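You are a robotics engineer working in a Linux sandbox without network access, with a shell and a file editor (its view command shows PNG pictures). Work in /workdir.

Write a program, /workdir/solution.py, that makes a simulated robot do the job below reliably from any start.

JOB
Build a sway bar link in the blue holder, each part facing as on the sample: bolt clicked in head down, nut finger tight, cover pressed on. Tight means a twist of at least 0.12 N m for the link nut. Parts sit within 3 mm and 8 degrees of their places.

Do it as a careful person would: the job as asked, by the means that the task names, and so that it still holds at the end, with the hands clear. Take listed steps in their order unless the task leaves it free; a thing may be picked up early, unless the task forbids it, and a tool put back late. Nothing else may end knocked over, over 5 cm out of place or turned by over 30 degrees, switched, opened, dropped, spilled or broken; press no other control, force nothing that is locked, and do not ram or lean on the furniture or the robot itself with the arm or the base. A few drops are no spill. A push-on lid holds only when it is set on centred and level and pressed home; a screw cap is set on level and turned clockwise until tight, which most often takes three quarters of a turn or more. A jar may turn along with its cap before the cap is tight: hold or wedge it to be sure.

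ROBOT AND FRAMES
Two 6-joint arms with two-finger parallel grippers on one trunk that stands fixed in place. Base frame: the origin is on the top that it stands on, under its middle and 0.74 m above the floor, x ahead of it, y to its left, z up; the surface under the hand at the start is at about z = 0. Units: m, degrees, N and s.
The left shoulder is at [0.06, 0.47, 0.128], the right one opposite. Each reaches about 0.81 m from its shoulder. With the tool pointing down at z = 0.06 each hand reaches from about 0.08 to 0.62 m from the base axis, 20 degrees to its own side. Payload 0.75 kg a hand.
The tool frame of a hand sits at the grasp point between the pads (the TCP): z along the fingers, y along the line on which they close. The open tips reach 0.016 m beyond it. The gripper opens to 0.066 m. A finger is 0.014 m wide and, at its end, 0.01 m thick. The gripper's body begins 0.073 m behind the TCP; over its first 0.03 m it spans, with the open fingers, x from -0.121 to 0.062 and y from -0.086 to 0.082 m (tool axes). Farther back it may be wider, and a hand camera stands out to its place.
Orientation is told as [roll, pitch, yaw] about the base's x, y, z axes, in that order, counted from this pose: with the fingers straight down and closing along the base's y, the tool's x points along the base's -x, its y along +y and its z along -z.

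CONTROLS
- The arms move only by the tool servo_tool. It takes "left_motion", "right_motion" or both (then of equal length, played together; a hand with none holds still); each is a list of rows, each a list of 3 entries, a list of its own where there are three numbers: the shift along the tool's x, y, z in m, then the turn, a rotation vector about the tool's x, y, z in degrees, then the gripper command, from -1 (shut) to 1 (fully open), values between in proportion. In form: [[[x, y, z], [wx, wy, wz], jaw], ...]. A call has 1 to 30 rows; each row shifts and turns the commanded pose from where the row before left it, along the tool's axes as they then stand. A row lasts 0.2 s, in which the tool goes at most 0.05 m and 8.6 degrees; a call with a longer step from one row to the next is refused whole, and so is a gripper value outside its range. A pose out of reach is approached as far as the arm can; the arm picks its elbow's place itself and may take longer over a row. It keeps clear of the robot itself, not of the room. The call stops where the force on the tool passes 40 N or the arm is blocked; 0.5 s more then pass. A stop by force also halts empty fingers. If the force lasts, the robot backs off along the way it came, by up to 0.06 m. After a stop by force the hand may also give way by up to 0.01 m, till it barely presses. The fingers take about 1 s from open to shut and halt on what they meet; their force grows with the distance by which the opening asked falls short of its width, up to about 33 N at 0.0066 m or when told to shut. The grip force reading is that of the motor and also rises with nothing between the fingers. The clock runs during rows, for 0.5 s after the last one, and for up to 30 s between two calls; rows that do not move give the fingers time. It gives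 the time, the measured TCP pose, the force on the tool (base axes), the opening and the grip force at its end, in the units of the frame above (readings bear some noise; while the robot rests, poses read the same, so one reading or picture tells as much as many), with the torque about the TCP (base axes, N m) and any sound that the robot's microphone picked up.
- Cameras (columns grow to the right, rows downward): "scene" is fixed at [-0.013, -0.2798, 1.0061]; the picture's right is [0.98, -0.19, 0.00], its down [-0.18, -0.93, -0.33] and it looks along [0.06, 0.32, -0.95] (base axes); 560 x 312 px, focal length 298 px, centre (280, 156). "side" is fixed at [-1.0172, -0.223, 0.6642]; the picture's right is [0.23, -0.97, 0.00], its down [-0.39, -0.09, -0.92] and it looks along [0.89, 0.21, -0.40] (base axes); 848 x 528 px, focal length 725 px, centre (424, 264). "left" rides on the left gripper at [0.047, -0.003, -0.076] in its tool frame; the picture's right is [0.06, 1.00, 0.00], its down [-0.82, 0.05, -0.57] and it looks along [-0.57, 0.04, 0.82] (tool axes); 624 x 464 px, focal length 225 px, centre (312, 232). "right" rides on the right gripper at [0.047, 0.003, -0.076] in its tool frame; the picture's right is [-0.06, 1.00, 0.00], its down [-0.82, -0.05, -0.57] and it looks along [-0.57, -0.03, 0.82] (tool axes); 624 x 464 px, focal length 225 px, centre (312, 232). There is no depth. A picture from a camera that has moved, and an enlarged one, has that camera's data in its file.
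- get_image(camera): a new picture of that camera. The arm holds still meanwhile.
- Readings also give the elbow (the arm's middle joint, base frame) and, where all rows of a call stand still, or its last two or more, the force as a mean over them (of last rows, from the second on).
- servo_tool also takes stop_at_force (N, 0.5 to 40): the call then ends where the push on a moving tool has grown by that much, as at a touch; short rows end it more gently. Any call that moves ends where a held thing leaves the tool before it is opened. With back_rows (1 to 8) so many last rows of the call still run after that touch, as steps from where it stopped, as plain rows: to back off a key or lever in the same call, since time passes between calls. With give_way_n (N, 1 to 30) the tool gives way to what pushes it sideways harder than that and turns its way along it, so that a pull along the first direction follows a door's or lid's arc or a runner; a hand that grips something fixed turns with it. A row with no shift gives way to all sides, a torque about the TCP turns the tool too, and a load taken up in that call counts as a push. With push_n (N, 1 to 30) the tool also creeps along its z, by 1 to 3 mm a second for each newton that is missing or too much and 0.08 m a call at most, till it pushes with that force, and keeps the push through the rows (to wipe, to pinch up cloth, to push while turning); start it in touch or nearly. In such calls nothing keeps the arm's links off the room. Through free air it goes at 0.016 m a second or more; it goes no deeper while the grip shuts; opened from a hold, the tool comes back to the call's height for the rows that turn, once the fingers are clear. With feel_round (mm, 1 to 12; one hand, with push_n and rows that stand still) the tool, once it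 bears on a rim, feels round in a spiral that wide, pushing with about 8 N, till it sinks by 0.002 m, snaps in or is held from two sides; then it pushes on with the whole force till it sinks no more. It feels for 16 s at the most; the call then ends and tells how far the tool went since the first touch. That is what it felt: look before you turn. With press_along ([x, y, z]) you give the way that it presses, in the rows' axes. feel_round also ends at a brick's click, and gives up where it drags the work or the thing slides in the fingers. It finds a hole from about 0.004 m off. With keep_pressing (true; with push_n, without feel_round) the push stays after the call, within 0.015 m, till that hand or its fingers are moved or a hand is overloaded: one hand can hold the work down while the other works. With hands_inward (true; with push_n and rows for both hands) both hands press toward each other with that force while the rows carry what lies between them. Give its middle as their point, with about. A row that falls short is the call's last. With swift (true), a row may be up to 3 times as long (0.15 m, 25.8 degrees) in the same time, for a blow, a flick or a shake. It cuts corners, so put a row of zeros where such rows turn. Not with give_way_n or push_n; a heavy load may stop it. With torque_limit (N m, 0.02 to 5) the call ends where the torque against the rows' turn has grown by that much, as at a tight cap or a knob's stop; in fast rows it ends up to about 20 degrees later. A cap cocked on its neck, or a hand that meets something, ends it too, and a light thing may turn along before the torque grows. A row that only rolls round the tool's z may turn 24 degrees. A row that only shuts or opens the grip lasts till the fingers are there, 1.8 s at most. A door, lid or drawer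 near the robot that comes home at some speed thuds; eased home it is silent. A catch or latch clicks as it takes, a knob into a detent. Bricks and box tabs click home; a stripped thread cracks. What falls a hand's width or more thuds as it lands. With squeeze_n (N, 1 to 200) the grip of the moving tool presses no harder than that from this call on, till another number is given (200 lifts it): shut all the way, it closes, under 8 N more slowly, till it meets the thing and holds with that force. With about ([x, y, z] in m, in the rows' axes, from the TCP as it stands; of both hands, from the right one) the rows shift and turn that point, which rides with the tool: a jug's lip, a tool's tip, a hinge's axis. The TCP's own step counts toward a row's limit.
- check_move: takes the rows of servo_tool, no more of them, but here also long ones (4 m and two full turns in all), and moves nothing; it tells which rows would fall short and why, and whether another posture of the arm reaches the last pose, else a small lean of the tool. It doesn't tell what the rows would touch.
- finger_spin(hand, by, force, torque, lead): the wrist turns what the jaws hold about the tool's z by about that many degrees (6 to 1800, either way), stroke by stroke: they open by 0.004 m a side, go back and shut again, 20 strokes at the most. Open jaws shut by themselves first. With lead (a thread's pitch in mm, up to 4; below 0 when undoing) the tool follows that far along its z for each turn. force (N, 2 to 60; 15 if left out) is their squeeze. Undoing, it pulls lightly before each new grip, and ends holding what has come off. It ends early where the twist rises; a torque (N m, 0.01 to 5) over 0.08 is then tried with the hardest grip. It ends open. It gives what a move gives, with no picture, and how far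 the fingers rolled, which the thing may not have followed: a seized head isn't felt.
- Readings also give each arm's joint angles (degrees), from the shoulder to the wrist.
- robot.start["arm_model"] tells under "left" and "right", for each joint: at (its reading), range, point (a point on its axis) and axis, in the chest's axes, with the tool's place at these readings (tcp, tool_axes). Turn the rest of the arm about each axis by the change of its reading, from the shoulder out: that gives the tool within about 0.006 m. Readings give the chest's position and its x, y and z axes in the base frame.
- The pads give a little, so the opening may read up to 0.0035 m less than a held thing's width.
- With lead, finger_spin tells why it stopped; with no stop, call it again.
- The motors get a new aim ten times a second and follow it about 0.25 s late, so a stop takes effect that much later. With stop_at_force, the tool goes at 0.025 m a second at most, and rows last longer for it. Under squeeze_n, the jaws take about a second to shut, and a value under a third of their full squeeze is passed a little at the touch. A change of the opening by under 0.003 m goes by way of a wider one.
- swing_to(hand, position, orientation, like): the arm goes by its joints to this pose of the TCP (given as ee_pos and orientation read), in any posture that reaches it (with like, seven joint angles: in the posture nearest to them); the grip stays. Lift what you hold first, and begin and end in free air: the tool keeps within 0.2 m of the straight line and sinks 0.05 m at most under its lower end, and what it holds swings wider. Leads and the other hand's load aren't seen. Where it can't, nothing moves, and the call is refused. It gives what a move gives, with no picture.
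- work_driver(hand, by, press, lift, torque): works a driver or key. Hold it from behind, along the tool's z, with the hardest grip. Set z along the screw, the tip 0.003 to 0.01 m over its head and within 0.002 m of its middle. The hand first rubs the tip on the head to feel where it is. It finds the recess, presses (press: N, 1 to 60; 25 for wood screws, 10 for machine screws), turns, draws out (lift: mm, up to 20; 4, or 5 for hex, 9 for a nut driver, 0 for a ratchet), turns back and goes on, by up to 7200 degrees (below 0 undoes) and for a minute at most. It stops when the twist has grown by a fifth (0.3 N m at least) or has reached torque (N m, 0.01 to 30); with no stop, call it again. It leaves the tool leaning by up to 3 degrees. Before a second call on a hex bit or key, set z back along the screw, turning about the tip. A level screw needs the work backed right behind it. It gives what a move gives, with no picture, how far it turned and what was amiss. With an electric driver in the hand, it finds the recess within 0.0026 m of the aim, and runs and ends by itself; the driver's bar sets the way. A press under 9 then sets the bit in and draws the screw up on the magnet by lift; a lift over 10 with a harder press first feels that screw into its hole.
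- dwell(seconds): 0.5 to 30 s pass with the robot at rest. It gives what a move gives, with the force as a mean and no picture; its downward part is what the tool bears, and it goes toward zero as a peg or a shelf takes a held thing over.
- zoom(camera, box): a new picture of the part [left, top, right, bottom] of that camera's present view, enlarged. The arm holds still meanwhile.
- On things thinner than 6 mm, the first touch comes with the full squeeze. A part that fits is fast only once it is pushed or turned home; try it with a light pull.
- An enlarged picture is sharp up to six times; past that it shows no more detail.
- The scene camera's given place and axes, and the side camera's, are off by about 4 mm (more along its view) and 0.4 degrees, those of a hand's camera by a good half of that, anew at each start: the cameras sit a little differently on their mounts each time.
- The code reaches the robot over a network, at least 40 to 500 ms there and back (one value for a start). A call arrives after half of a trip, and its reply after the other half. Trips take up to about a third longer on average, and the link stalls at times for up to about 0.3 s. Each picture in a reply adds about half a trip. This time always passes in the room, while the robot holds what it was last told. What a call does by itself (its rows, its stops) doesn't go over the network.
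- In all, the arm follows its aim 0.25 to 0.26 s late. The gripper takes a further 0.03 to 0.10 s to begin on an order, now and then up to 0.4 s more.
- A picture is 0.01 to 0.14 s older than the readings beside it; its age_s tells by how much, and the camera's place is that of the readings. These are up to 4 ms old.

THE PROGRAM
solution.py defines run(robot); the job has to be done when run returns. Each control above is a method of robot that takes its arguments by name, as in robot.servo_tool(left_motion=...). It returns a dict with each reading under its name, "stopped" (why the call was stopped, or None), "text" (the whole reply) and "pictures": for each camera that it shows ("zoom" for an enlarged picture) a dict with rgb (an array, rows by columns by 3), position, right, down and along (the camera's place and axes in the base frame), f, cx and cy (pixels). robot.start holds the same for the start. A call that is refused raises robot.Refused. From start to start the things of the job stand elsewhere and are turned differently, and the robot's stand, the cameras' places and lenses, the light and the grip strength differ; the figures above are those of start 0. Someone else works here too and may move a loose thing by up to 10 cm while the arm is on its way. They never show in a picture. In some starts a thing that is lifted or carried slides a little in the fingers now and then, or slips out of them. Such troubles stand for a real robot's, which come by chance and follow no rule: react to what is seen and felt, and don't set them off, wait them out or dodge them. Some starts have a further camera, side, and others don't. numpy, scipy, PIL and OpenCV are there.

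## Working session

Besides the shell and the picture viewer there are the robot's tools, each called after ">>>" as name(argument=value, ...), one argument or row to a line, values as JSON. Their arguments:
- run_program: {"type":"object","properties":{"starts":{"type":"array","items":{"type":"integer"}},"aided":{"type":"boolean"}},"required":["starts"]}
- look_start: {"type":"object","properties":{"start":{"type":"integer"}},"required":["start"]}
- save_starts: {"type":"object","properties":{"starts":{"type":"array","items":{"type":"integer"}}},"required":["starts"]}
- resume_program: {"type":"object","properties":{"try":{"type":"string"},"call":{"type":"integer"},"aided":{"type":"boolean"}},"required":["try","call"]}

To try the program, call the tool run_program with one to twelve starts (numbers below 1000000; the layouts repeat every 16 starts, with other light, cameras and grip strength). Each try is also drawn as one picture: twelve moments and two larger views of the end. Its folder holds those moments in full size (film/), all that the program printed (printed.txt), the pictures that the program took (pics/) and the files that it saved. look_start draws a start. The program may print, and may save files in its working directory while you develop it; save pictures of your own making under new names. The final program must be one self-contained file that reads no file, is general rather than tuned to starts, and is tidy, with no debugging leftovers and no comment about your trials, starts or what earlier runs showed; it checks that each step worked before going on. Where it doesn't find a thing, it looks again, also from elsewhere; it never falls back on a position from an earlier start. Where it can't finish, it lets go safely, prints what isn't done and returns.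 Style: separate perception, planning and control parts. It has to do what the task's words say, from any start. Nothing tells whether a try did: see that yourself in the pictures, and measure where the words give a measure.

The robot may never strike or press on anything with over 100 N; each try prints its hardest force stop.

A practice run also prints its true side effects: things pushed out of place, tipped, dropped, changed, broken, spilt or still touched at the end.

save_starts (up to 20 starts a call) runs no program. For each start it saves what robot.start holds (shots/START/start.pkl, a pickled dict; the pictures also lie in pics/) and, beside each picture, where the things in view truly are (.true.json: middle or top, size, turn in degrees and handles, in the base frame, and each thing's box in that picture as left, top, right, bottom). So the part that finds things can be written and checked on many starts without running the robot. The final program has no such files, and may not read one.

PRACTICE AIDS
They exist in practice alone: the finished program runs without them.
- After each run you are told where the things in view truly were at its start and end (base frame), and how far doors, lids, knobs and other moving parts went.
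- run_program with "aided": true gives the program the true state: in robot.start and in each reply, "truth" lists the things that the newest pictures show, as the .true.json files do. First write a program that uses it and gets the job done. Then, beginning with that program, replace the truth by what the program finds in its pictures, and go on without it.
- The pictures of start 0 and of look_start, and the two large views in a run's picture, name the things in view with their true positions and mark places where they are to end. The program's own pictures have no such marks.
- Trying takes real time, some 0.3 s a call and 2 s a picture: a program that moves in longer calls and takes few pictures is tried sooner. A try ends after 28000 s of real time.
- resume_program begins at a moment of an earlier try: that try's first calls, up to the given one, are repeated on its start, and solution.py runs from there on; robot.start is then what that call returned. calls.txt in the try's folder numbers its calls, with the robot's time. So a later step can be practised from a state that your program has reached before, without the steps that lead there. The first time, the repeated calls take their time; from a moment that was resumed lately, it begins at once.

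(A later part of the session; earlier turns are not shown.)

```bash
cd /workdir/src; cat a*.py b_shapes.py
```

```text
import numpy as np
import cv2
from scipy.spatial.transform import Rotation

MM = 0.001
DEG = np.pi / 180
UP = np.array([0.0, 0.0, 1.0])


# ======================================================================
# Geometry
# ======================================================================

def norm(v):
    return float(np.linalg.norm(v))


def unit(v):
    return np.asarray(v, float) / max(norm(v), 1e-12)


def flat(v):
    return np.array([v[0], v[1], 0.0])


def heading(angle):
    return np.array([np.cos(angle), np.sin(angle), 0.0])


def wrap(angle, period=2 * np.pi):
    return (angle + period / 2) % period - period / 2


def angle_between(a, b):
    return float(np.arccos(np.clip(unit(a) @ unit(b), -1, 1)))


def rot(vector):
    return cv2.Rodrigues(np.asarray(vector, float))[0]


def rotvec(matrix):
    return Rotation.from_matrix(matrix).as_rotvec()


def rot_y(a):
    c, s = np.cos(a), np.sin(a)
    return np.array([[c, 0, s], [0, 1, 0], [-s, 0, c]])


def rot_z(a):
    c, s = np.cos(a), np.sin(a)
    return np.array([[c, -s, 0], [s, c, 0], [0, 0, 1]])


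def turn_onto(a, b):
    """The shortest rotation that takes direction a to direction b."""
    axis = np.cross(a, b)
    if norm(axis) < 1e-9:
        axis = np.cross(a, [1, 0, 0] if abs(unit(a)[0]) < 0.9 else [0, 1, 0])
    return rot(unit(axis) * angle_between(a, b))


class Pose:
    """A rigid transform; a * b chains two, and calling one maps points."""

    def __init__(self, R=None, p=(0, 0, 0)):
        self.R = np.eye(3) if R is None else np.array(R, float)
        self.p = np.array(p, float)

    def __mul__(self, other):
        return Pose(self.R @ other.R, self.R @ other.p + self.p)

    def __call__(self, points):
        return np.asarray(points, float) @ self.R.T + self.p

    @property
    def inv(self):
        return Pose(self.R.T, -self.R.T @ self.p)

    @property
    def axis(self):
        return self.R[:, 2]

    @property
    def yaw(self):
        return float(np.arctan2(self.R[1, 0], self.R[0, 0]))

    def moved(self, shift):
        return Pose(self.R, self.p + shift)

    def nudged(self, step):
        return Pose(rot(step[3:]) @ self.R, self.p + step[:3])

    def minus(self, other):
        """The step with which other.nudged gives this pose."""
        return np.r_[self.p - other.p, rotvec(self.R @ other.R.T)]

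    def toward(self, other, share):
        return self.nudged(share * other.minus(self))


def pose_along(axis, point):
    return Pose(turn_onto(UP, axis), point)


# ======================================================================
# Geometry: the arms' joints
# ======================================================================

SIDES = ("left", "right")
SHOULDER = {"left": np.array([0.06, 0.47, 0.128]), "right": np.array([0.06, -0.47, 0.128])}
UPPER_ARM, UPPER_ARM_BEND = np.hypot(0.3, 0.05955), np.arctan2(0.05955, 0.3)
FOREARM, HAND_LENGTH = 0.3, 0.1997
JOINT_LOW = np.array([-175, -104, 2, -175, -105, -175]) * DEG
JOINT_HIGH = np.array([175, 70, 178, 175, 126, 175]) * DEG
DOWN = np.diag([-1.0, 1.0, -1.0])


def elbow_at(side, q):
    return SHOULDER[side] + rot_z(q[0]) @ rot_y(q[1] + UPPER_ARM_BEND)[:, 2] * UPPER_ARM


def tool_at(side, q):
    forearm = rot_z(q[0]) @ rot_y(q[1] + q[2])
    R = forearm @ rot_z(q[3]) @ rot_y(q[4]) @ rot_z(q[5])
    return Pose(R, elbow_at(side, q) + forearm[:, 2] * FOREARM + R[:, 2] * HAND_LENGTH)


def joints_for(side, pose):
    """The joint angles, elbow up and wrist bent down, that put the tool at a pose; None beyond reach."""
    wrist = pose.p - pose.axis * HAND_LENGTH - SHOULDER[side]
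    waist, out = np.arctan2(wrist[1], wrist[0]), np.hypot(wrist[0], wrist[1])
    cosine = (wrist @ wrist - UPPER_ARM ** 2 - FOREARM ** 2) / (2 * UPPER_ARM * FOREARM)
    if abs(cosine) > 1:
        return None
    bend = np.arccos(cosine)
    lean = np.arctan2(out, wrist[2]) - np.arctan2(FOREARM * np.sin(bend), UPPER_ARM + FOREARM * cosine)
    M = (rot_z(waist) @ rot_y(lean + bend)).T @ pose.R
    return np.array([waist, lean - UPPER_ARM_BEND, bend + UPPER_ARM_BEND, np.arctan2(M[1, 2], M[0, 2]),
                     np.arccos(np.clip(M[2, 2], -1, 1)), np.arctan2(M[2, 1], -M[2, 0])])


def told_pose(reply, side):
    R = Rotation.from_euler("xyz", reply[side + "_orientation"], degrees=True).as_matrix() @ DOWN
    return Pose(R, reply[side + "_ee_pos"])


def grip_axes(yaw, pitch=0.0):
    """Tool axes that point down, turned by yaw; with pitch the wrist leans to the hand camera's side."""
    return rot_z(yaw) @ rot_y(-pitch) @ DOWN


# ======================================================================
# Perception: solid models of the things, and their edges as seen from an eye
# ======================================================================

class Lathe:
    """A solid of revolution about z from a counter-clockwise (r, z) outline in mm."""

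    CELL = 0.1 * MM

    def __init__(self, outline, at=(0, 0), crease=24 * DEG):
        self.outline = np.array(outline, float) * MM
        self.at = np.r_[at, 0.0] * MM
        side = np.roll(self.outline, -1, axis=0) - self.outline
        self.length = np.linalg.norm(side, axis=1)
        self.normal = np.c_[side[:, 1], -side[:, 0]] / self.length[:, None]
        self.sharp = (self.normal * np.roll(self.normal, 1, axis=0)).sum(1) < np.cos(crease)
        self.low = self.outline[:, 1].min()
        cells = np.round((self.outline - [0, self.low]) / self.CELL).astype(np.int32) + [0, 4]
        solid = np.zeros(cells.max(0)[::-1] + 5, np.uint8)
        cv2.fillPoly(solid, [cells], 1)
        self.solid = cv2.erode(solid, np.ones((3, 3))).astype(bool)

    def inside(self, points):
        q = points - self.at
        i = np.clip((q[..., 2] - self.low) / self.CELL + 4.5, 0, self.solid.shape[0] - 1).astype(int)
        j = np.minimum(np.hypot(q[..., 0], q[..., 1]) / self.CELL + 0.5, self.solid.shape[1] - 1).astype(int)
        return self.solid[i, j]

    def edges(self, eye, step):
        eye = eye - self.at
        reach, bearing = np.hypot(eye[0], eye[1]), np.arctan2(eye[1], eye[0])
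        points, tangents = [], []
        for k, (r, z) in enumerate(self.outline):
            if r > 0:
                a = bearing + np.linspace(0, 2 * np.pi, max(12, int(2 * np.pi * r / step)), endpoint=False)
                front = [nr * (reach * np.cos(a - bearing) - r) + nz * (eye[2] - z) > 0
                         for nr, nz in (self.normal[k - 1], self.normal[k])]
                a = a[(front[0] | front[1]) if self.sharp[k] else (front[0] != front[1])]
                points.append(np.c_[r * np.cos(a), r * np.sin(a), np.full(len(a), z)])
                tangents.append(np.c_[-np.sin(a), np.cos(a), 0 * a])
            nr, nz = self.normal[k]
            grazing = (nr * r + nz * (z - eye[2])) / (nr * reach) if nr * reach > 1e-9 else 2
            if abs(grazing) < 1:
                n = max(1, int(self.length[k] / step))
                side = self.outline[(k + 1) % len(self.outline)] - (r, z)
                rz = (r, z) + np.outer((np.arange(n) + 0.5) / n, side)
                for a in (bearing - np.arccos(grazing), bearing + np.arccos(grazing)):
                    points.append(np.outer(rz[:, 0], heading(a)) + np.outer(rz[:, 1], UP))
                    tangents.append(np.tile(unit(side[0] * heading(a) + side[1] * UP), (n, 1)))
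        return np.vstack(points) + self.at, np.vstack(tangents)


class Wire:
    """Straight edges that hide nothing."""

    def __init__(self, corners):
        corners = np.array(corners, float) * MM
        self.lines = list(zip(corners[:-1], corners[1:]))

    def inside(self, points):
        return np.zeros(points.shape[:-1], bool)

    def edges(self, eye, step):
        points, tangents = [], []
        for a, b in self.lines:
            n = max(1, int(norm(b - a) / step))
            points.append(a + np.outer((np.arange(n) + 0.5) / n, b - a))
            tangents.append(np.tile(unit(b - a), (n, 1)))
        return np.vstack(points), np.vstack(tangents)


class Prism(Wire):
    """A convex solid between a counter-clockwise polygon at one height and the same or another one above, in mm."""

    def __init__(self, polygon, low, high, top=None, skin=0.12 * MM):
        below = np.c_[polygon, np.full(len(polygon), low)] * MM
        above = np.c_[polygon if top is None else top, np.full(len(polygon), high)] * MM
        sides = np.cross(np.roll(below, -1, axis=0) - below, above - below)
        self.normal = np.vstack([sides / np.linalg.norm(sides, axis=1)[:, None], -UP, UP])
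        self.offset = (self.normal * np.vstack([below, below[0], above[0]])).sum(1) - skin
        self.lines = list(zip(below, above))
        for ring in (below, above):
            self.lines += list(zip(ring, np.roll(ring, -1, axis=0)))

    def inside(self, points):
        return (points @ self.normal.T < self.offset).all(-1)


class Shape:
    """Solids, less pockets, in the thing's own frame."""

    MARCH = np.r_[0.3:3:0.3, 3:30:0.7, 30:60:2.0, 60:200:6] * MM

    def __init__(self, solids, pockets=()):
        self.solids, self.pockets = list(solids), list(pockets)
        points = np.vstack([s.edges(np.array([1.0, 0.3, 1.0]), 3 * MM)[0] for s in self.solids])
        self.low, self.high = points.min(0), points.max(0)
        self.size = norm(self.high - self.low)

    def inside(self, points):
        filled = np.any([s.inside(points) for s in self.solids], axis=0)
        for pocket in self.pockets:
            filled &= ~pocket.inside(points)
        return filled

    def hides(self, points, eye, march=None):
        """Which of the points this shape hides from the eye."""
        march = self.MARCH[self.MARCH < self.size] if march is None else march
        way = eye - points
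        way /= np.linalg.norm(way, axis=1)[:, None]
        return self.inside(points[:, None] + march[:, None] * way[:, None]).any(1)

    def edges(self, eye, step):
        found = [s.edges(eye, step) for s in self.solids + self.pockets]
        points, tangents = (np.vstack(x) for x in zip(*found))
        seen = ~self.hides(points, eye)
        return points[seen], tangents[seen]


def hexagon(across_flats, at=(0, 0), turn=30 * DEG):
    return [heading(turn + k * 60 * DEG)[:2] * across_flats / np.sqrt(3) + at for k in range(6)]


def rectangle(width, length):
    return [(x * width / 2, y * length / 2) for x, y in ((1, -1), (1, 1), (-1, 1), (-1, -1))]


def post(radius, low, high, at=(0, 0)):
    return Lathe([(0, low), (radius, low), (radius, high), (0, high)], at)
```

```bash
cd /workdir/src; cat c_fit.py d_models.py
```

```text
# ======================================================================
# Perception: pictures, and fitting a model's edges to them
# ======================================================================

class View:
    """A picture with its lens and the pose that its camera is believed to have."""

    def __init__(self, picture, source=None):
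        self.source, self.q = source, None
        self.rgb = np.ascontiguousarray(picture["rgb"])
        self.f = float(picture["f"])
        self.centre = np.array([picture["cx"], picture["cy"]], float)
        self.size = np.array(self.rgb.shape[1::-1])
        axes = np.array([picture["right"], picture["down"], picture["along"]], float).T
        self.told = Pose(Rotation.from_matrix(axes).as_matrix(), picture["position"])
        self.pose = self.told
        self.blind = np.zeros(self.rgb.shape[:2], bool)
        self.tone = np.sqrt(self.rgb.astype(np.float32) + 6)
        self.blurred = {}

    def pixels(self, points):
        q = self.pose.inv(points)
        return self.centre + self.f * q[..., :2] / np.maximum(q[..., 2:], 1e-3)

    def ray(self, pixel):
        pixel = np.asarray(pixel, float)
        return np.concatenate([(pixel - self.centre) / self.f, np.ones_like(pixel[..., :1])], -1) @ self.pose.R.T

    def at_height(self, pixel, z):
        way = self.ray(pixel)
        return self.pose.p + way * (z - self.pose.p[2]) / way[..., 2:]

    def pixel_size(self, point):
        return max(self.pose.inv(point)[2], 0.02) / self.f

    def shows(self, points, margin=2):
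        uv = self.pixels(points)
        ok = (uv > margin).all(-1) & (uv < self.size - margin).all(-1)
        ij = np.clip(uv, 0, self.size - 1).astype(int)
        return ok & ~self.blind[ij[..., 1], ij[..., 0]]

    def sample(self, uv, blur):
        if blur not in self.blurred:
            self.blurred[blur] = cv2.GaussianBlur(self.tone, (0, 0), blur)
        uv = (uv - 0.5).astype(np.float32)
        return cv2.remap(self.blurred[blur], uv[..., 0], uv[..., 1], cv2.INTER_LINEAR,
                         borderMode=cv2.BORDER_REPLICATE)


class Fit:
    """A fitted pose in the base frame, the share of edges that were found, and how firm it is."""

    def __init__(self, pose, score=0.0, information=None, count=0):
        self.pose, self.score, self.count = pose, score, count
        self.information = np.zeros((6, 6)) if information is None else information


def spread(shift, tilt, spin=None, axis=UP):
    """The information matrix of a pose that is known to so many m and radians."""
    information = np.zeros((6, 6))
    information[:3, :3] = np.diag(1 / np.broadcast_to(shift, 3) ** 2)
    along = np.outer(axis, axis)
    information[3:, 3:] = (np.eye(3) - along) / tilt ** 2 + along / (spin or tilt) ** 2
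    return information


def visible_edges(view, shape, pose, hiders=(), spacing=5):
    """Points on the edges that the view shows of a shape, with their pixels and normals there."""
    step = spacing * view.pixel_size(pose((shape.low + shape.high) / 2))
    points, tangents = shape.edges(pose.inv(view.pose.p), min(step, shape.size / 25))
    points, tangents = pose(points), tangents @ pose.R.T
    keep = view.shows(points)
    for hider in hiders:
        keep &= ~hider(points, view.pose.p)
    points, tangents = points[keep], tangents[keep]
    uv = view.pixels(points)
    along = view.pixels(points + 1e-4 * tangents) - uv
    along /= np.maximum(np.linalg.norm(along, axis=1), 1e-9)[:, None]
    return points, uv, np.c_[-along[:, 1], along[:, 0]]


def hidden_by(shape, pose):
    """A test of which points a shape at a pose hides from an eye."""
    def test(points, eye):
        if len(points) == 0:
            return np.zeros(0, bool)
        local, eye = pose.inv(points), pose.inv(eye)
        way = eye - local
        way /= np.linalg.norm(way, axis=1)[:, None]
        nearest = (((shape.low + shape.high) / 2 - local) * way).sum(1)
        march = nearest[:, None] + np.linspace(-0.5, 0.5, 60) * shape.size
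        return (shape.inside(local[:, None] + march[..., None] * way[:, None]) & (march > 0.3 * MM)).any(1)
    return test


def edge_strength(view, uv, normals, reach, stride=1.0):
    """How strongly the picture changes across each edge point, at offsets along its normal."""
    offsets = np.arange(-reach - 1, reach + 2) * stride
    line = uv[:, None] + offsets[:, None] * normals[:, None]
    side = 1.5 * np.c_[normals[:, 1], -normals[:, 0]][:, None]
    blur = 0.7 if stride < 1.5 else 1.5
    middle, left, right = (view.sample(line + k * side, blur) for k in (0, -1, 1))
    profile = (middle + left + right) / 3
    across = np.linalg.norm(profile[:, 2:] - profile[:, :-2], axis=2) / 2
    along = np.linalg.norm(left - right, axis=2)[:, 1:-1] / 3 * stride
    return offsets[1:-1], np.maximum(across - 0.7 * along, 0)


def find_edges(view, uv, normals, scatter):
    """For each edge point the offset of the likeliest edge along its normal, and a weight of 0 to 1."""
    stride = max(1.0, scatter / 5)
    offsets, strength = edge_strength(view, uv, normals, int(2.5 * scatter / stride) + 2, stride)
    before, here, after = strength[:, :-2], strength[:, 1:-1], strength[:, 2:]
    peak = (here >= before) & (here > after)
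    clear = np.maximum(here - 0.5 * np.median(strength, axis=1)[:, None], 0)
    worth = peak * clear / (clear + EDGE_CONTRAST)
    best = (worth * np.exp(-0.5 * (offsets[1:-1] / (1.3 * scatter)) ** 2)).argmax(1)
    rows = np.arange(len(uv))
    a, b, c = before[rows, best], here[rows, best], after[rows, best]
    fine = np.clip(0.5 * (a - c) / np.minimum(a - 2 * b + c, -1e-6), -0.5, 0.5)
    return offsets[1:-1][best] + fine * stride, worth[rows, best]


EDGE_CONTRAST = 0.2


def edge_jacobian(view, points, normals, origin):
    """Pixels by which edge points move along their normals for a step of the pose about origin."""
    q = view.pose.inv(points)
    slope = np.c_[normals, -(normals * q[:, :2]).sum(1) / q[:, 2]] * view.f / q[:, 2:]
    slope = slope @ view.pose.R.T
    return np.c_[slope, np.cross(points - origin, slope)]


def fit_edges(view, shape, pose, prior, scatters=(6, 4, 2.5, 1.5, 1.2), hiders=(), anchor=None):
    """Refine a pose until the shape's edges lie on the picture's; prior ties it to the anchor."""
    anchor = anchor or pose
    information, score, points = np.zeros((6, 6)), 0.0, []
    for scatter in scatters:
        points, uv, normals = visible_edges(view, shape, pose, hiders)
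        if len(points) < 12:
            return Fit(pose)
        found, worth = find_edges(view, uv, normals, scatter)
        jacobian = edge_jacobian(view, points, normals, pose.p)
        drift, step = pose.minus(anchor), np.zeros(6)
        noise = max(0.35, 0.25 * scatter) ** 2 * max(1.0, len(points) / 30)
        for _ in range(6):
            miss = found - jacobian @ step
            weight = worth / (1 + (miss / (0.6 * scatter)) ** 2) ** 2
            information = jacobian.T @ (jacobian * weight[:, None]) / noise
            step = np.linalg.solve(information + prior, jacobian.T @ (weight * found) / noise - prior @ drift)
        pose = pose.nudged(step)
        score = float(np.mean(worth * np.exp(-0.5 * (found - jacobian @ step) ** 2)))
    return Fit(pose, score, information, len(points))


def slide_to_edges(view, shape, pose, reach, hiders=(), keep=3):
    """The best places for a shape when it is slid across the picture by up to reach (m)."""
    points, uv, normals = visible_edges(view, shape, pose, hiders, spacing=7)
    if len(points) < 12:
        return [pose]
    middle = points.mean(0)
    scale = view.pixel_size(middle)
    shrink = float(np.clip(shape.size / scale / 130, 1, 4))
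    small = cv2.resize(view.tone, None, fx=1 / shrink, fy=1 / shrink, interpolation=cv2.INTER_AREA)
    small = cv2.GaussianBlur(small, (0, 0), 0.7)
    gx, gy = (cv2.Sobel(small, cv2.CV_32F, *d) / 8 for d in ((1, 0), (0, 1)))
    span = int(reach / scale / shrink) + 1
    total = np.zeros((2 * span + 1, 2 * span + 1), np.float32)
    sector = np.round(np.arctan2(normals[:, 1], normals[:, 0]) / (np.pi / 8)).astype(int) % 8
    for k in np.unique(sector):
        c, s = np.cos(k * np.pi / 8), np.sin(k * np.pi / 8)
        across = np.linalg.norm(gx * c + gy * s, axis=2) - np.linalg.norm(gy * c - gx * s, axis=2)
        across = np.maximum(across, 0)
        layer = cv2.GaussianBlur(across / (across + 1.5 * EDGE_CONTRAST), (0, 0), 1.0)
        layer = np.pad(layer.astype(np.float32), span + 1)
        for u, v in (uv[sector == k] / shrink).astype(int) + 1:
            total += layer[v:v + 2 * span + 1, u:u + 2 * span + 1]
    peaks = np.argwhere(total == cv2.dilate(total, np.ones((5, 5))))
    peaks = peaks[np.argsort(-total[peaks[:, 0], peaks[:, 1]])][:keep]
    return [pose.moved(view.pose.R[:, :2] @ (peak[::-1] - span) * shrink * scale) for peak in peaks]


def locate(view, shape, pose, prior, reach, hiders=(), keep=3):
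    """Search within reach of a pose and return the best fit."""
    fits = [fit_edges(view, shape, start, prior, hiders=hiders)
            for start in slide_to_edges(view, shape, pose, reach, hiders, keep)]
    return max(fits, key=lambda fit: fit.score * np.sqrt(fit.count))


# ======================================================================
# Perception: the things of the job (sizes in mm, z along each part's axis)
# ======================================================================

def bore(radius, low, high):
    pocket = post(radius, low, high)
    pocket.solid = cv2.dilate(pocket.solid.astype(np.uint8), np.ones((5, 5))).astype(bool)
    return pocket


def peg(at, top):
    return Lathe([(0, 9), (7.5, 9), (7.5, 19), (4, 19), (4, top), (0, top)], at)


WASHER_SHAPE = Shape([Lathe([(5.25, -3.5), (12.1, -3.5), (16, 0.45), (16, 3.3), (14.78, 3.3), (11.83, -1.7),
                       (5.25, -1.7)])])
BUSHING_SHAPE = Shape([Lathe([(6.37, -10), (10.2, -10), (12.73, -6), (13.5, -2.6), (13.5, 4.1), (12.7, 5.5),
                        (8.63, 5.5), (8.63, 9.5), (8.2, 10), (6.1, 10), (5.4, 8), (5.4, -8)], crease=48 * DEG)])
SPACER_SHAPE = Shape([Lathe([(5.1, -27.5), (7.5, -27.5), (7.5, 27.5), (5.1, 27.5)])])
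COVER_SHAPE = Shape([Lathe([(10.5, -8.5), (12.5, -8.5), (12.5, 6.9), (11.05, 8.3), (0, 8.3), (0, 6), (10.5, 6)])])
NUT_SHAPE = Shape([Prism(hexagon(17), -4, 4)], [bore(5.4, -4, 4)])
BOLT_SHAPE = Shape([Prism(hexagon(16), -82, -75.6), Lathe([(0, -75.6), (5, -75.6), (5, 81), (4, 82), (0, 82)])])
HOLDER = Shape([Prism(rectangle(69.4, 109.4), 0, 7.7), post(12, 8, 29)]
               + [post(7, 8, 9.3, (0, y)) for y in (-42, 42)]
               + [Prism(hexagon(10, (0, y), 0), 9.3, 14) for y in (-42, 42)],
               [Prism(hexagon(17.1, turn=0), 23, 29, skin=-0.05 * MM)])
BOARD = Shape([Prism(rectangle(140, 210), 0, 9)])
BOLT_CUP = Shape([Lathe([(10, 9), (14, 9), (14, 34), (10, 34)], (-30, 65))])
BOLT_BOARD = Shape(BOARD.solids + BOLT_CUP.solids + [peg((-30, 0), 33), peg((35, -65), 25)])
NUT_BOARD = Shape(BOARD.solids + [peg((-30, 0), 25), post(8, 9, 11.5, (35, -65))])


class Kind:
    """A kind of part: its shape and colour, and the (tilt in degrees, height in mm) at which it can lie."""

    def __init__(self, name, shape, colour, count, width, rests, two_ended=False):
        self.name, self.shape, self.colour, self.count = name, shape, colour, count
        self.width, self.rests, self.two_ended = width * MM, rests, two_ended
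        self.radius, self.half = max(shape.high[:2]), shape.high[2]


WASHER = Kind("washer", WASHER_SHAPE, "gold", 4, 32, [(0, 3.5), (180, 3.3)])
BUSHING = Kind("bushing", BUSHING_SHAPE, "red", 4, 27, [(0, 10), (180, 10), (90, 13.5), (60, 13), (120, 13)])
SPACER = Kind("spacer", SPACER_SHAPE, "black", 1, 15, [(0, 27.5), (90, 7.5)], two_ended=True)
COVER = Kind("cover", COVER_SHAPE, "yellow", 1, 25, [(0, 8.5), (180, 8.3), (90, 12.5)])
NUT = Kind("nut", NUT_SHAPE, "steel", 1, 17, [(0, 4), (90, 8.5)], two_ended=True)
BOLT = Kind("bolt", BOLT_SHAPE, "steel", 1, 10, [(91, 6.5)])
KINDS = (BUSHING, COVER, SPACER, WASHER, NUT, BOLT)
FLIPPED = rot_y(np.pi)
FIXTURES = {"holder": HOLDER, "bolt board": BOLT_BOARD, "nut board": NUT_BOARD}
SHARED_PEGS = [(BUSHING, Pose(FLIPPED, (0.035, 0.065, 0.029))), (WASHER, Pose(None, (0.035, 0, 0.0225))),
               (WASHER, Pose(FLIPPED, (-0.03, -0.065, 0.018)))]
PEGGED = {"bolt board": SHARED_PEGS + [(BOLT, Pose(None, (-0.03, 0.065, 0.091)))],
          "nut board": SHARED_PEGS + [(NUT, Pose(None, (-0.03, 0.065, 0.023)))], "holder": []}
STUDS = {"holder": [(0, 0, 12, 29), (0, 42, 7, 14), (0, -42, 7, 14)],
         "bolt board": [(-30, 65, 14, 34), (35, 65, 6, 33), (35, 0, 6, 26), (-30, -65, 6, 26), (-30, 0, 7, 33), (35, -65, 7, 25)],
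         "nut board": [(-30, 65, 6, 26), (35, 65, 6, 33), (35, 0, 6, 26), (-30, -65, 6, 26), (-30, 0, 7, 25), (35, -65, 8, 12)]}
SAMPLE = Shape([Prism(rectangle(84, 84), 0, 22), post(20, 22, 192)])
POLE = Shape([post(24, 0, 800), post(54, 0, 50), post(46, 50, 108)])
ARM_FOOT = Shape([post(112, 0, 20), post(66, 20, 200), Prism(np.array(rectangle(140, 104)) - (135, 0), 0, 72)])
TIP_X, TIP_Z = 2.4 * MM, 16.7 * MM


def fingertips(width):
    """The outline that the hand's camera shows of its two fingertips, in the tool's frame."""
    outline = np.array([(12.9, 8.9, -5.3), (7.6, 1.85, 16.7), (7.6, 0, 16.7), (-2.8, 0, 16.7), (-8.1, 1.55, -5.3)])
    return Shape([Wire((outline + [0, width / MM / 2, 0]) * [1, sign, 1]) for sign in (-1, 1)])


def fingers(width):
    """A shape that holds both fingers, in the tool's frame."""
    def section(sign, x_low, x_high, y_low, y_high):
        corners = [(x_high, y_low), (x_high, y_high), (x_low, y_high), (x_low, y_low)]
        return [(x, sign * (y + width / MM / 2)) for x, y in corners][::sign]
    return Shape([Prism(section(sign, -25.5, 30.5, 5.8, 34), -73, 17.2, section(sign, -3.2, 8.0, -0.4, 2.4))
                  for sign in (-1, 1)])
```

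```bash
cd /workdir/src; cat e_calib.py f_eyes.py g_detect.py
```

```text
# ======================================================================
# Perception: where the hands and cameras truly are, learnt from the pictures
# ======================================================================

class Belief:
    """A Gaussian belief about named groups of numbers."""

    def __init__(self):
        self.mean, self.cover, self.spans = np.zeros(0), np.zeros((0, 0)), {}

    def __getitem__(self, name):
        return self.mean[self.spans[name]]

    def assume(self, name, sigma, mean=0.0):
        if name not in self.spans:
            self.spans[name] = np.arange(len(sigma)) + len(self.mean)
            self.mean, self.cover = np.pad(self.mean, (0, len(sigma))), np.pad(self.cover, (0, len(sigma)))
        self.fade(name, sigma, 0.0)
        self.mean[self.spans[name]] = mean

    def fade(self, name, sigma, keep):
        span = self.spans[name]
        self.mean[span] *= keep
        self.cover[span] *= keep
        self.cover[:, span] *= keep
        self.cover[span, span] += (1 - keep ** 2) * np.square(sigma)

    def slope(self, names, function):
        here, slope = function(), []
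        columns = np.concatenate([self.spans[name] for name in names])
        for k in columns:
            self.mean[k] += 1e-6
            slope.append((function() - here) / 1e-6)
            self.mean[k] -= 1e-6
        full = np.zeros((len(here), len(self.mean)))
        full[:, columns] = np.transpose(slope)
        return here, full

    def measure(self, names, miss, noise, gate):
        """Take in that miss() should be zero up to noise; a miss beyond the gate is left out."""
        before = self.mean.copy()
        for _ in range(3):
            value, slope = self.slope(names, miss)
            surprise = value + slope @ (before - self.mean)
            weight = np.linalg.inv(slope @ self.cover @ slope.T + noise)
            gain = self.cover @ slope.T @ weight
            self.mean = before - gain @ surprise
        self.last = (float(np.sqrt(surprise @ weight @ surprise)), surprise)
        if surprise @ weight @ surprise > gate ** 2:
            self.mean = before
            return False
        self.cover = self.cover - gain @ slope @ self.cover
        self.cover = (self.cover + self.cover.T) / 2
        return True


class Calibration:
    """Joint offsets, camera mounts and the places of the landmarks that they are learnt from."""

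    PLAY = np.array([0.1, 0.15, 0.15, 0.15, 0.15, 0.15]) * DEG
    PLAY_SPAN = 60 * DEG
    FIT_FLOOR = np.diag([0.3 * MM] * 3 + [0.15 * DEG] * 3) ** 2

    def __init__(self, start):
        self.belief, self.told_mount, self.seen_from = Belief(), {}, {}
        for side in SIDES:
            self.told_mount[side] = told_pose(start, side).inv * View(start["pictures"][side]).told
            self.seen_from[side] = joints_for(side, told_pose(start, side))
            self.belief.assume((side, "offset"), [1.5 * DEG] * 6)
            self.belief.assume((side, "sag"), [1.0 * DEG] * 2)
            self.belief.assume((side, "play"), self.PLAY)
            self.belief.assume((side, "mount"), [4 * MM] * 3 + [0.25 * DEG] * 3)
        for camera in ("scene", "side"):
            self.belief.assume((camera, "mount"), [5 * MM] * 3 + [0.4 * DEG] * 3)

    def slip(self, side, q):
        """True less read joint angles."""
        forearm = np.sin(q[1] + q[2])
        load = np.array([0.6 * np.sin(q[1] + UPPER_ARM_BEND) + 0.4 * forearm, forearm])
        return self.belief[side, "offset"] + self.belief[side, "play"] + np.r_[
            0, self.belief[side, "sag"] * load, 0, 0, 0]

    def tool(self, side, q):
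        return tool_at(side, q + self.slip(side, q))

    def read_joints(self, side, true_q):
        return true_q - self.slip(side, true_q - self.slip(side, true_q))

    def mount(self, side):
        return self.told_mount[side].nudged(self.belief[side, "mount"])

    def camera(self, view):
        if view.source in SIDES:
            return self.tool(view.source, view.q) * self.mount(view.source)
        return view.told.nudged(self.belief[view.source, "mount"])

    def adopt(self, view):
        """Give a new view its camera's true pose."""
        if view.source in SIDES:
            side = view.source
            view.q = joints_for(side, view.told * self.told_mount[side].inv)
            self.belief.fade((side, "play"), self.PLAY, np.exp(-norm(view.q - self.seen_from[side]) / self.PLAY_SPAN))
            self.seen_from[side] = view.q
        view.pose = self.camera(view)
        return view

    def landmark(self, name):
        x, y, yaw = self.belief[name]
        return Pose(rot_z(yaw), (x, y, 0))

    def place_landmark(self, name, pose):
        self.belief.assume(name, [30 * MM, 30 * MM, 10 * DEG], (pose.p[0], pose.p[1], pose.yaw))

    def groups(self, view):
        kinds = ("offset", "sag", "play", "mount") if view.source in SIDES else ("mount",)
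        return [(view.source, kind) for kind in kinds]

    def doubt(self, view, name):
        """How far (m) the landmark may lie across the view from where it is expected."""
        _, slope = self.belief.slope(self.groups(view) + [name], lambda: self.camera(view).inv(self.landmark(name).p))
        return float(np.sqrt(np.linalg.eigvalsh(slope @ self.belief.cover @ slope.T)[-1]))

    def noise(self, fit):
        return np.linalg.inv(fit.information + spread(0.1, 1.0)) + self.FIT_FLOOR

    def learn_landmark(self, view, name, fit, gate=6.0):
        seen = view.pose.inv * fit.pose
        taken = self.belief.measure(self.groups(view) + [name],
                                    lambda: (self.camera(view) * seen).minus(self.landmark(name)), self.noise(fit), gate)
        view.pose = self.camera(view)
        return taken

    def learn_mount(self, view, fit):
        """Take in a fit of the fingertips, whose frame is the tool's."""
        side, seen = view.source, view.pose.inv * fit.pose
        taken = self.belief.measure([(side, "mount")], lambda: (self.mount(side) * seen).p,
                                    np.eye(3) * (0.3 * MM) ** 2, 5.0)
        view.pose = self.camera(view)
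        return taken


# ======================================================================
# Perception: taking pictures
# ======================================================================

def corners(shape, pose):
    return pose(np.array(np.meshgrid(*zip(shape.low, shape.high))).reshape(3, -1).T)


class Eyes:
    """Takes pictures and gives them their cameras' true poses."""

    def __init__(self, robot, calibration, hands):
        self.robot, self.calibration, self.hands = robot, calibration, hands
        self.lenses = {name: View(picture, name) for name, picture in robot.start["pictures"].items()}

    def lens(self, camera):
        """The camera's whole view as it is placed now, for telling what it would show."""
        view = self.lenses[camera]
        view.q = self.hands[camera].q if camera in SIDES else None
        view.pose = self.calibration.camera(view)
        return self.masked(view)

    def masked(self, view):
        if view.source in SIDES:
            tool, mask = self.calibration.tool(view.source, view.q), np.zeros(view.blind.shape, np.uint8)
            for finger in fingers(self.hands[view.source].width).solids:
                outline = view.pixels(tool([a + share * (b - a) for a, b in finger.lines[:4] for share in (0.1, 1)]))
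                cv2.fillConvexPoly(mask, cv2.convexHull(outline.astype(np.int32)), 1)
            view.blind = cv2.dilate(mask, np.ones((5, 5))) > 0
        return view

    def whole(self, camera):
        picture = self.robot.get_image(camera=camera)["pictures"][camera]
        return self.masked(self.calibration.adopt(View(picture, camera)))

    def enlarged(self, camera, box):
        picture = self.robot.zoom(camera=camera, box=[int(round(x)) for x in box])["pictures"]["zoom"]
        return self.masked(self.calibration.adopt(View(picture, camera)))

    def at(self, camera, points, margin):
        """An enlarged picture that holds the points, with a margin (m) around them."""
        lens = self.lens(camera)
        uv = np.clip(lens.pixels(points), 0, lens.size)
        extent = np.ptp(uv, axis=0) + 2 * margin / lens.pixel_size(np.mean(points, axis=0))
        half = np.clip((extent / lens.size).max(), 1 / 6, 1) * lens.size / 2
        middle = np.clip((uv.min(0) + uv.max(0)) / 2, half, lens.size - half)
        return self.enlarged(camera, np.r_[middle - half, middle + half])

    def mosaic(self, camera, points, detail):
        """Enlarged pictures, joined to one that holds the points at so many m a pixel."""
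        lens = self.whole(camera)
        gain = float(np.clip(lens.pixel_size(np.mean(points, axis=0)) / detail, 1, 6))
        uv = np.clip(lens.pixels(points), 0, lens.size)
        low, high, tile = np.floor(uv.min(0)), np.ceil(uv.max(0)), np.round(lens.size / gain)
        wanted = np.zeros(lens.size[::-1], np.uint8)
        cv2.fillConvexPoly(wanted, cv2.convexHull(uv.astype(np.int32)), 1)
        canvas = np.zeros((*np.round((high - low) * gain).astype(int)[::-1], 3), np.uint8)
        filled, centre = np.zeros(canvas.shape[:2], bool), (lens.centre - low) * gain
        for top in np.arange(low[1], high[1] - 2, tile[1] - 1):
            used = np.flatnonzero(wanted[int(top):int(top + tile[1])].any(0))
            for left in np.arange(used[0], used[-1] - 2, tile[0] - 1):
                corner = np.minimum((left, top), lens.size - tile)
                view = self.enlarged(camera, np.r_[corner, corner + tile])
                scale = lens.f * gain / view.f
                warp = np.c_[np.eye(2) * scale, centre - 0.5 - scale * (view.centre - 0.5)]
                covered = cv2.warpAffine(np.ones(view.blind.shape, np.float32), warp, canvas.shape[1::-1]) > 0.99
                (u0, v0), (u1, v1) = corner.astype(int), (corner + tile).astype(int)
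                exposure = lens.rgb[v0:v1, u0:u1].mean((0, 1)) / np.maximum(view.rgb.mean((0, 1)), 1)
                even = np.clip(view.rgb * exposure, 0, 255).astype(np.uint8)
                canvas[covered] = cv2.warpAffine(even, warp, canvas.shape[1::-1])[covered]
                filled |= covered
        told = lens.told
        view = View(dict(rgb=canvas, f=lens.f * gain, cx=centre[0], cy=centre[1], position=told.p,
                         right=told.R[:, 0], down=told.R[:, 1], along=told.R[:, 2]), camera)
        self.masked(self.calibration.adopt(view)).blind |= ~filled
        return view


# ======================================================================
# Perception: finding things in a view
# ======================================================================

TABLE_COLOUR = np.array([0.28, 0.47, 0.53], np.float32)
CELL = 2 * MM
PLAN = np.stack(np.meshgrid(np.arange(-0.25, 0.45, CELL), np.arange(-0.45, 0.45, CELL), indexing="ij"), -1)


def disc(radius):
    return cv2.getStructuringElement(cv2.MORPH_ELLIPSE, (2 * int(max(radius, 1)) + 1,) * 2)


def silhouette(view, shape, pose):
    mask = np.zeros(view.blind.shape, np.uint8)
    for solid in shape.solids:
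        points = pose(solid.edges(pose.inv(view.pose.p), 10 * MM)[0])
        points = points[view.pose.inv(points)[:, 2] > 0.03]
        if len(points) > 2:
            cv2.fillConvexPoly(mask, cv2.convexHull(np.clip(view.pixels(points), -2e4, 2e4).astype(np.int32)), 1)
    return mask > 0


def colour_masks(view):
    """Which pixels have the colours of the table and of the things on it, once the table's is made the usual one."""
    smooth = cv2.GaussianBlur(view.rgb.astype(np.float32), (0, 0), 0.7)
    red, green, blue = cv2.split(smooth)
    teal = (green > 1.15 * red + 3) & (blue > 1.1 * red + 3) & (blue < 1.33 * green) & ~view.blind
    table = np.median(smooth[teal], axis=0) if teal.sum() > 500 else 255 * TABLE_COLOUR
    hue, strength, value = cv2.split(cv2.cvtColor(smooth * (TABLE_COLOUR / table), cv2.COLOR_RGB2HSV))
    masks = {"table": (np.abs(hue - 193) < 11) & (strength > 0.3) & (value > 0.2),
             "blue": (hue > 205) & (hue < 238) & (strength > 0.26) & (value > 0.3),
             "wood": (hue > 26) & (hue < 46) & (strength > 0.27) & (strength < 0.6),
             "red": ((hue < 15) | (hue > 340)) & (strength > 0.45) & (value > 0.12),
             "yellow": (hue > 42) & (hue < 60) & (strength > 0.6) & (value > 0.45),
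             "gold": (hue < 85) & ((hue > 45) & (strength > 0.33) | (hue > 35) & (strength > 0.56)),
             "black": (value < 0.35) & ((strength < 0.33) | (value < 0.2)),
             "steel": (strength < 0.22) & (value > 0.3),
             "pale": (strength < 0.3) & (value > 0.6)}
    return {name: mask & ~view.blind for name, mask in masks.items()}


def colour_match(view, mask, shape, pose):
    """How well a mask fills a shape's outline and leaves the border around it empty, 1 at best."""
    inside = silhouette(view, shape, pose)
    border = (cv2.dilate(inside.astype(np.uint8), disc(4 * MM / view.pixel_size(pose.p))) > 0) & ~inside & ~view.blind
    inside &= ~view.blind
    return float(mask[inside].mean() - 0.7 * mask[border].mean()) if inside.any() and border.any() else 0.0


def from_above(view, mask, z):
    """A mask of the picture as it falls on the plan of the table, for things at a height."""
    points = np.dstack([PLAN, np.full(PLAN.shape[:2], z)])
    uv = (view.pixels(points) - 0.5).astype(np.float32)
    return cv2.remap(mask.astype(np.float32), uv[..., 0], uv[..., 1], cv2.INTER_LINEAR)


def best_slabs(own, table, shape, count):
    """Poses at which a rectangular plate best covers its own colour with the table around it."""
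    half = shape.high[:2] / CELL
    span = np.arange(-int(norm(half)) - 8, int(norm(half)) + 9)
    cells = np.stack(np.meshgrid(span, span, indexing="ij"), -1)
    best, best_yaw = np.full(own.shape, -9.0), np.zeros(own.shape)
    for yaw in np.arange(0, 180, 5) * DEG:
        beyond = (np.abs(cells @ rot_z(yaw)[:2, :2]) - half).max(-1)
        inside, ring = beyond < 0, (beyond > 1) & (beyond < 7)
        kernel = (inside / inside.sum() - 0.7 * ring / ring.sum()).astype(np.float32)
        score = cv2.filter2D(own - table, -1, kernel, borderType=cv2.BORDER_CONSTANT)
        best_yaw[score > best], best = yaw, np.maximum(best, score)
    found = []
    for _ in range(count):
        cell = np.unravel_index(best.argmax(), best.shape)
        if best[cell] > 0.75:
            found.append(Pose(rot_z(best_yaw[cell]), np.r_[PLAN[cell], 0]))
        best[np.linalg.norm(PLAN - PLAN[cell], axis=-1) < 2 * min(shape.high[:2])] = -9
    return found


def fit_flat(view, shape, pose, reach=8 * MM):
    """Fit a shape that stands level at a known height."""
    loose = view.source in SIDES
    return locate(view, shape, pose, spread((0.02, 0.02, 0.01 if loose else 0.002), (2 if loose else 0.3) * DEG, 5 * DEG),
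                  reach, keep=2)


def find_holder(view, masks):
    slabs = best_slabs(from_above(view, masks["blue"], 0.008), from_above(view, masks["table"], 0), HOLDER, 3)
    return max((fit_flat(view, HOLDER, pose) for pose in slabs), key=lambda fit: fit.score, default=None)


def find_boards(view, masks):
    """Fits of the parts boards by name; what stands on the pegs tells which is which, and which way round."""
    def pegs_match(pose):
        return sum(colour_match(view, masks[kind.colour], kind.shape, pose * place) for kind, place in SHARED_PEGS)

    def own_score(name, pose):
        shape, place = (BOLT_CUP, Pose()) if name == "bolt board" else (NUT.shape, PEGGED[name][-1][1])
        return fit_edges(view, shape, pose * place, spread(0.7 * MM, 0.5 * DEG), (1.5, 1.2)).score

    found = {}
    for slab in best_slabs(from_above(view, masks["wood"], 0.009), from_above(view, masks["table"], 0), BOARD, 2):
        slab = fit_flat(view, BOARD, slab).pose
        pose = max((slab, slab * Pose(rot_z(np.pi))), key=pegs_match)
        site = pose * PEGGED["nut board"][-1][1]
        if view.shows(site.p) and pegs_match(pose) > 0.6:
            nut = colour_match(view, masks["steel"], NUT.shape, site)
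            name = "nut board" if own_score("nut board", pose) + nut > own_score("bolt board", pose) + 0.25 else "bolt board"
            find_boards.votes.append(np.array([pegs_match(pose), pegs_match(pose * Pose(rot_z(np.pi))), nut, own_score("nut board", pose), own_score("bolt board", pose)]))
            fit = fit_edges(view, FIXTURES[name], pose, spread(2 * MM, 0.5 * DEG), (2, 1.2))
            if fit.score > 0.3:
                found[name] = fit
    return found


find_boards.votes = []


def find_sample(view, masks, boards):
    """The sample's foot: a wooden square under a column with red bushings and a yellow cover."""
    def share(mask, z, radius):
        kernel = disc(radius / CELL).astype(np.float32)
        return cv2.filter2D(from_above(view, mask, z), -1, kernel / kernel.sum())
    wood = masks["wood"].copy()
    for board in boards:
        wood &= ~silhouette(view, BOARD, board)
    foot = share(wood | masks["red"] | masks["gold"], 0.02, 0.038) - share(masks["table"], 0.02, 0.038)
    stack = sum(share(masks[colour], z, 0.008) for colour, z in (("red", 0.05), ("red", 0.15), ("yellow", 0.18)))
    score = foot + 0.4 * stack + 0.3 * share(masks["table"], 0, 0.08)
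    cell = np.unravel_index(score.argmax(), score.shape)
    find_sample.score = (score[cell], foot[cell], stack[cell])
    return np.r_[PLAN[cell], 0] if foot[cell] > 0.45 and stack[cell] > 0.8 else None


def find_table(view, masks):
    """Cells of the plan that the view shows to be the table's top."""
    return cv2.morphologyEx((from_above(view, masks["table"], 0) > 0.5).astype(np.uint8), cv2.MORPH_OPEN, disc(3)) > 0


def find_clutter(view, masks, table):
    """Boxes around pale things on the table that have no part in the job, such as the sign."""
    pale = ((from_above(view, masks["pale"], 0.02) > 0.5) & table).astype(np.uint8)
    pale = cv2.morphologyEx(cv2.morphologyEx(pale, cv2.MORPH_CLOSE, disc(4)), cv2.MORPH_OPEN, disc(5))
    boxes = []
    for outline in cv2.findContours(pale, cv2.RETR_EXTERNAL, cv2.CHAIN_APPROX_SIMPLE)[0]:
        middle, size, turn = cv2.minAreaRect(outline[:, 0, ::-1].astype(np.float32))
        middle = PLAN[0, 0] + np.array(middle) * CELL
        if norm(middle) > 0.08 and max(size) * CELL > 0.05:
            boxes.append((Pose(rot_z(turn * DEG), np.r_[middle, 0.024]), np.r_[np.array(size) * CELL / 2 + 3 * MM, 0.024]))
    return boxes


def blobs(view, mask, kind):
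    """(pixel, way across the table) of patches of a mask that are about as large as a part."""
    ground = view.at_height(view.size / 2, 0) if view.ray(view.size / 2)[2] < -0.3 else view.pose(0.3 * UP)
    scale = view.pixel_size(ground)
    mask = cv2.morphologyEx(mask.astype(np.uint8), cv2.MORPH_CLOSE, disc(1.5 * MM / scale))
    if kind is SPACER:
        mask &= 1 - cv2.dilate(cv2.morphologyEx(mask, cv2.MORPH_OPEN, disc(0.018 / scale)), disc(2 * MM / scale))
    mask = cv2.morphologyEx(mask, cv2.MORPH_OPEN, disc((3 if kind is SPACER else 0.7) * MM / scale))
    found = []
    for outline in cv2.findContours(mask, cv2.RETR_EXTERNAL, cv2.CHAIN_APPROX_SIMPLE)[0]:
        middle, size, turn = cv2.minAreaRect(outline)
        point = view.at_height(middle, 0.015)
        extent = np.array(size) * view.pixel_size(point)
        if view.ray(middle)[2] < -0.2 and 0.45 * kind.width < extent.min() and extent.max() < 1.6 * kind.shape.size:
            along = heading(turn * DEG + (size[1] > size[0]) * np.pi / 2)[:2]
            found.append((np.array(middle) + 0.5, unit(view.at_height(middle + 3 * along, 0.015) - point)))
    return found


def resting_poses(view, kind, pixel, floor, way=None):
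    """The ways that a part seen at a pixel may lie; floor gives the height of what is under a point."""
    poses = []
    for tilt, height in kind.rests:
        point = view.at_height(pixel, height * MM)
        point = view.at_height(pixel, height * MM + floor(point))
        if tilt % 180 == 0:
            ways = [heading(0)]
        elif way is not None and kind.half > 2 * kind.radius:
            ways = [way] if kind.two_ended else [way, -way]
        else:
            ways = [heading(a * DEG) for a in range(0, 180 if kind.two_ended else 360, 45)]
        poses += [pose_along(np.cos(tilt * DEG) * UP + np.sin(tilt * DEG) * w, point) for w in ways]
    return [pose * Pose(rot_z(a * DEG)) for pose in poses for a in ((0, 20, 40) if kind is NUT else (0,))]


def best_fit(view, kind, poses, hiders=(), height=4 * MM, tilt=12 * DEG):
    """The best fit of a part from several first guesses."""
    def refine(pose, anchor, scatters):
        prior = spread((0.01, 0.01, height), tilt, 20 * DEG, anchor.axis)
        return fit_edges(view, kind.shape, pose, prior, scatters, hiders, anchor)
    rough = max(3.0, 1.5 * MM / view.pixel_size(poses[0].p))
    first = sorted(((refine(pose, pose, (rough, 0.6 * rough, 2)), pose) for pose in poses), key=lambda x: -x[0].score)
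    fits = [refine(fit.pose, anchor, (0.6 * rough, 0.4 * rough + 1, 2, 1.5, 1.2)) for fit, anchor in first[:5]]
    best_fit.all = fits
    return max(fits, key=lambda fit: fit.score)
```

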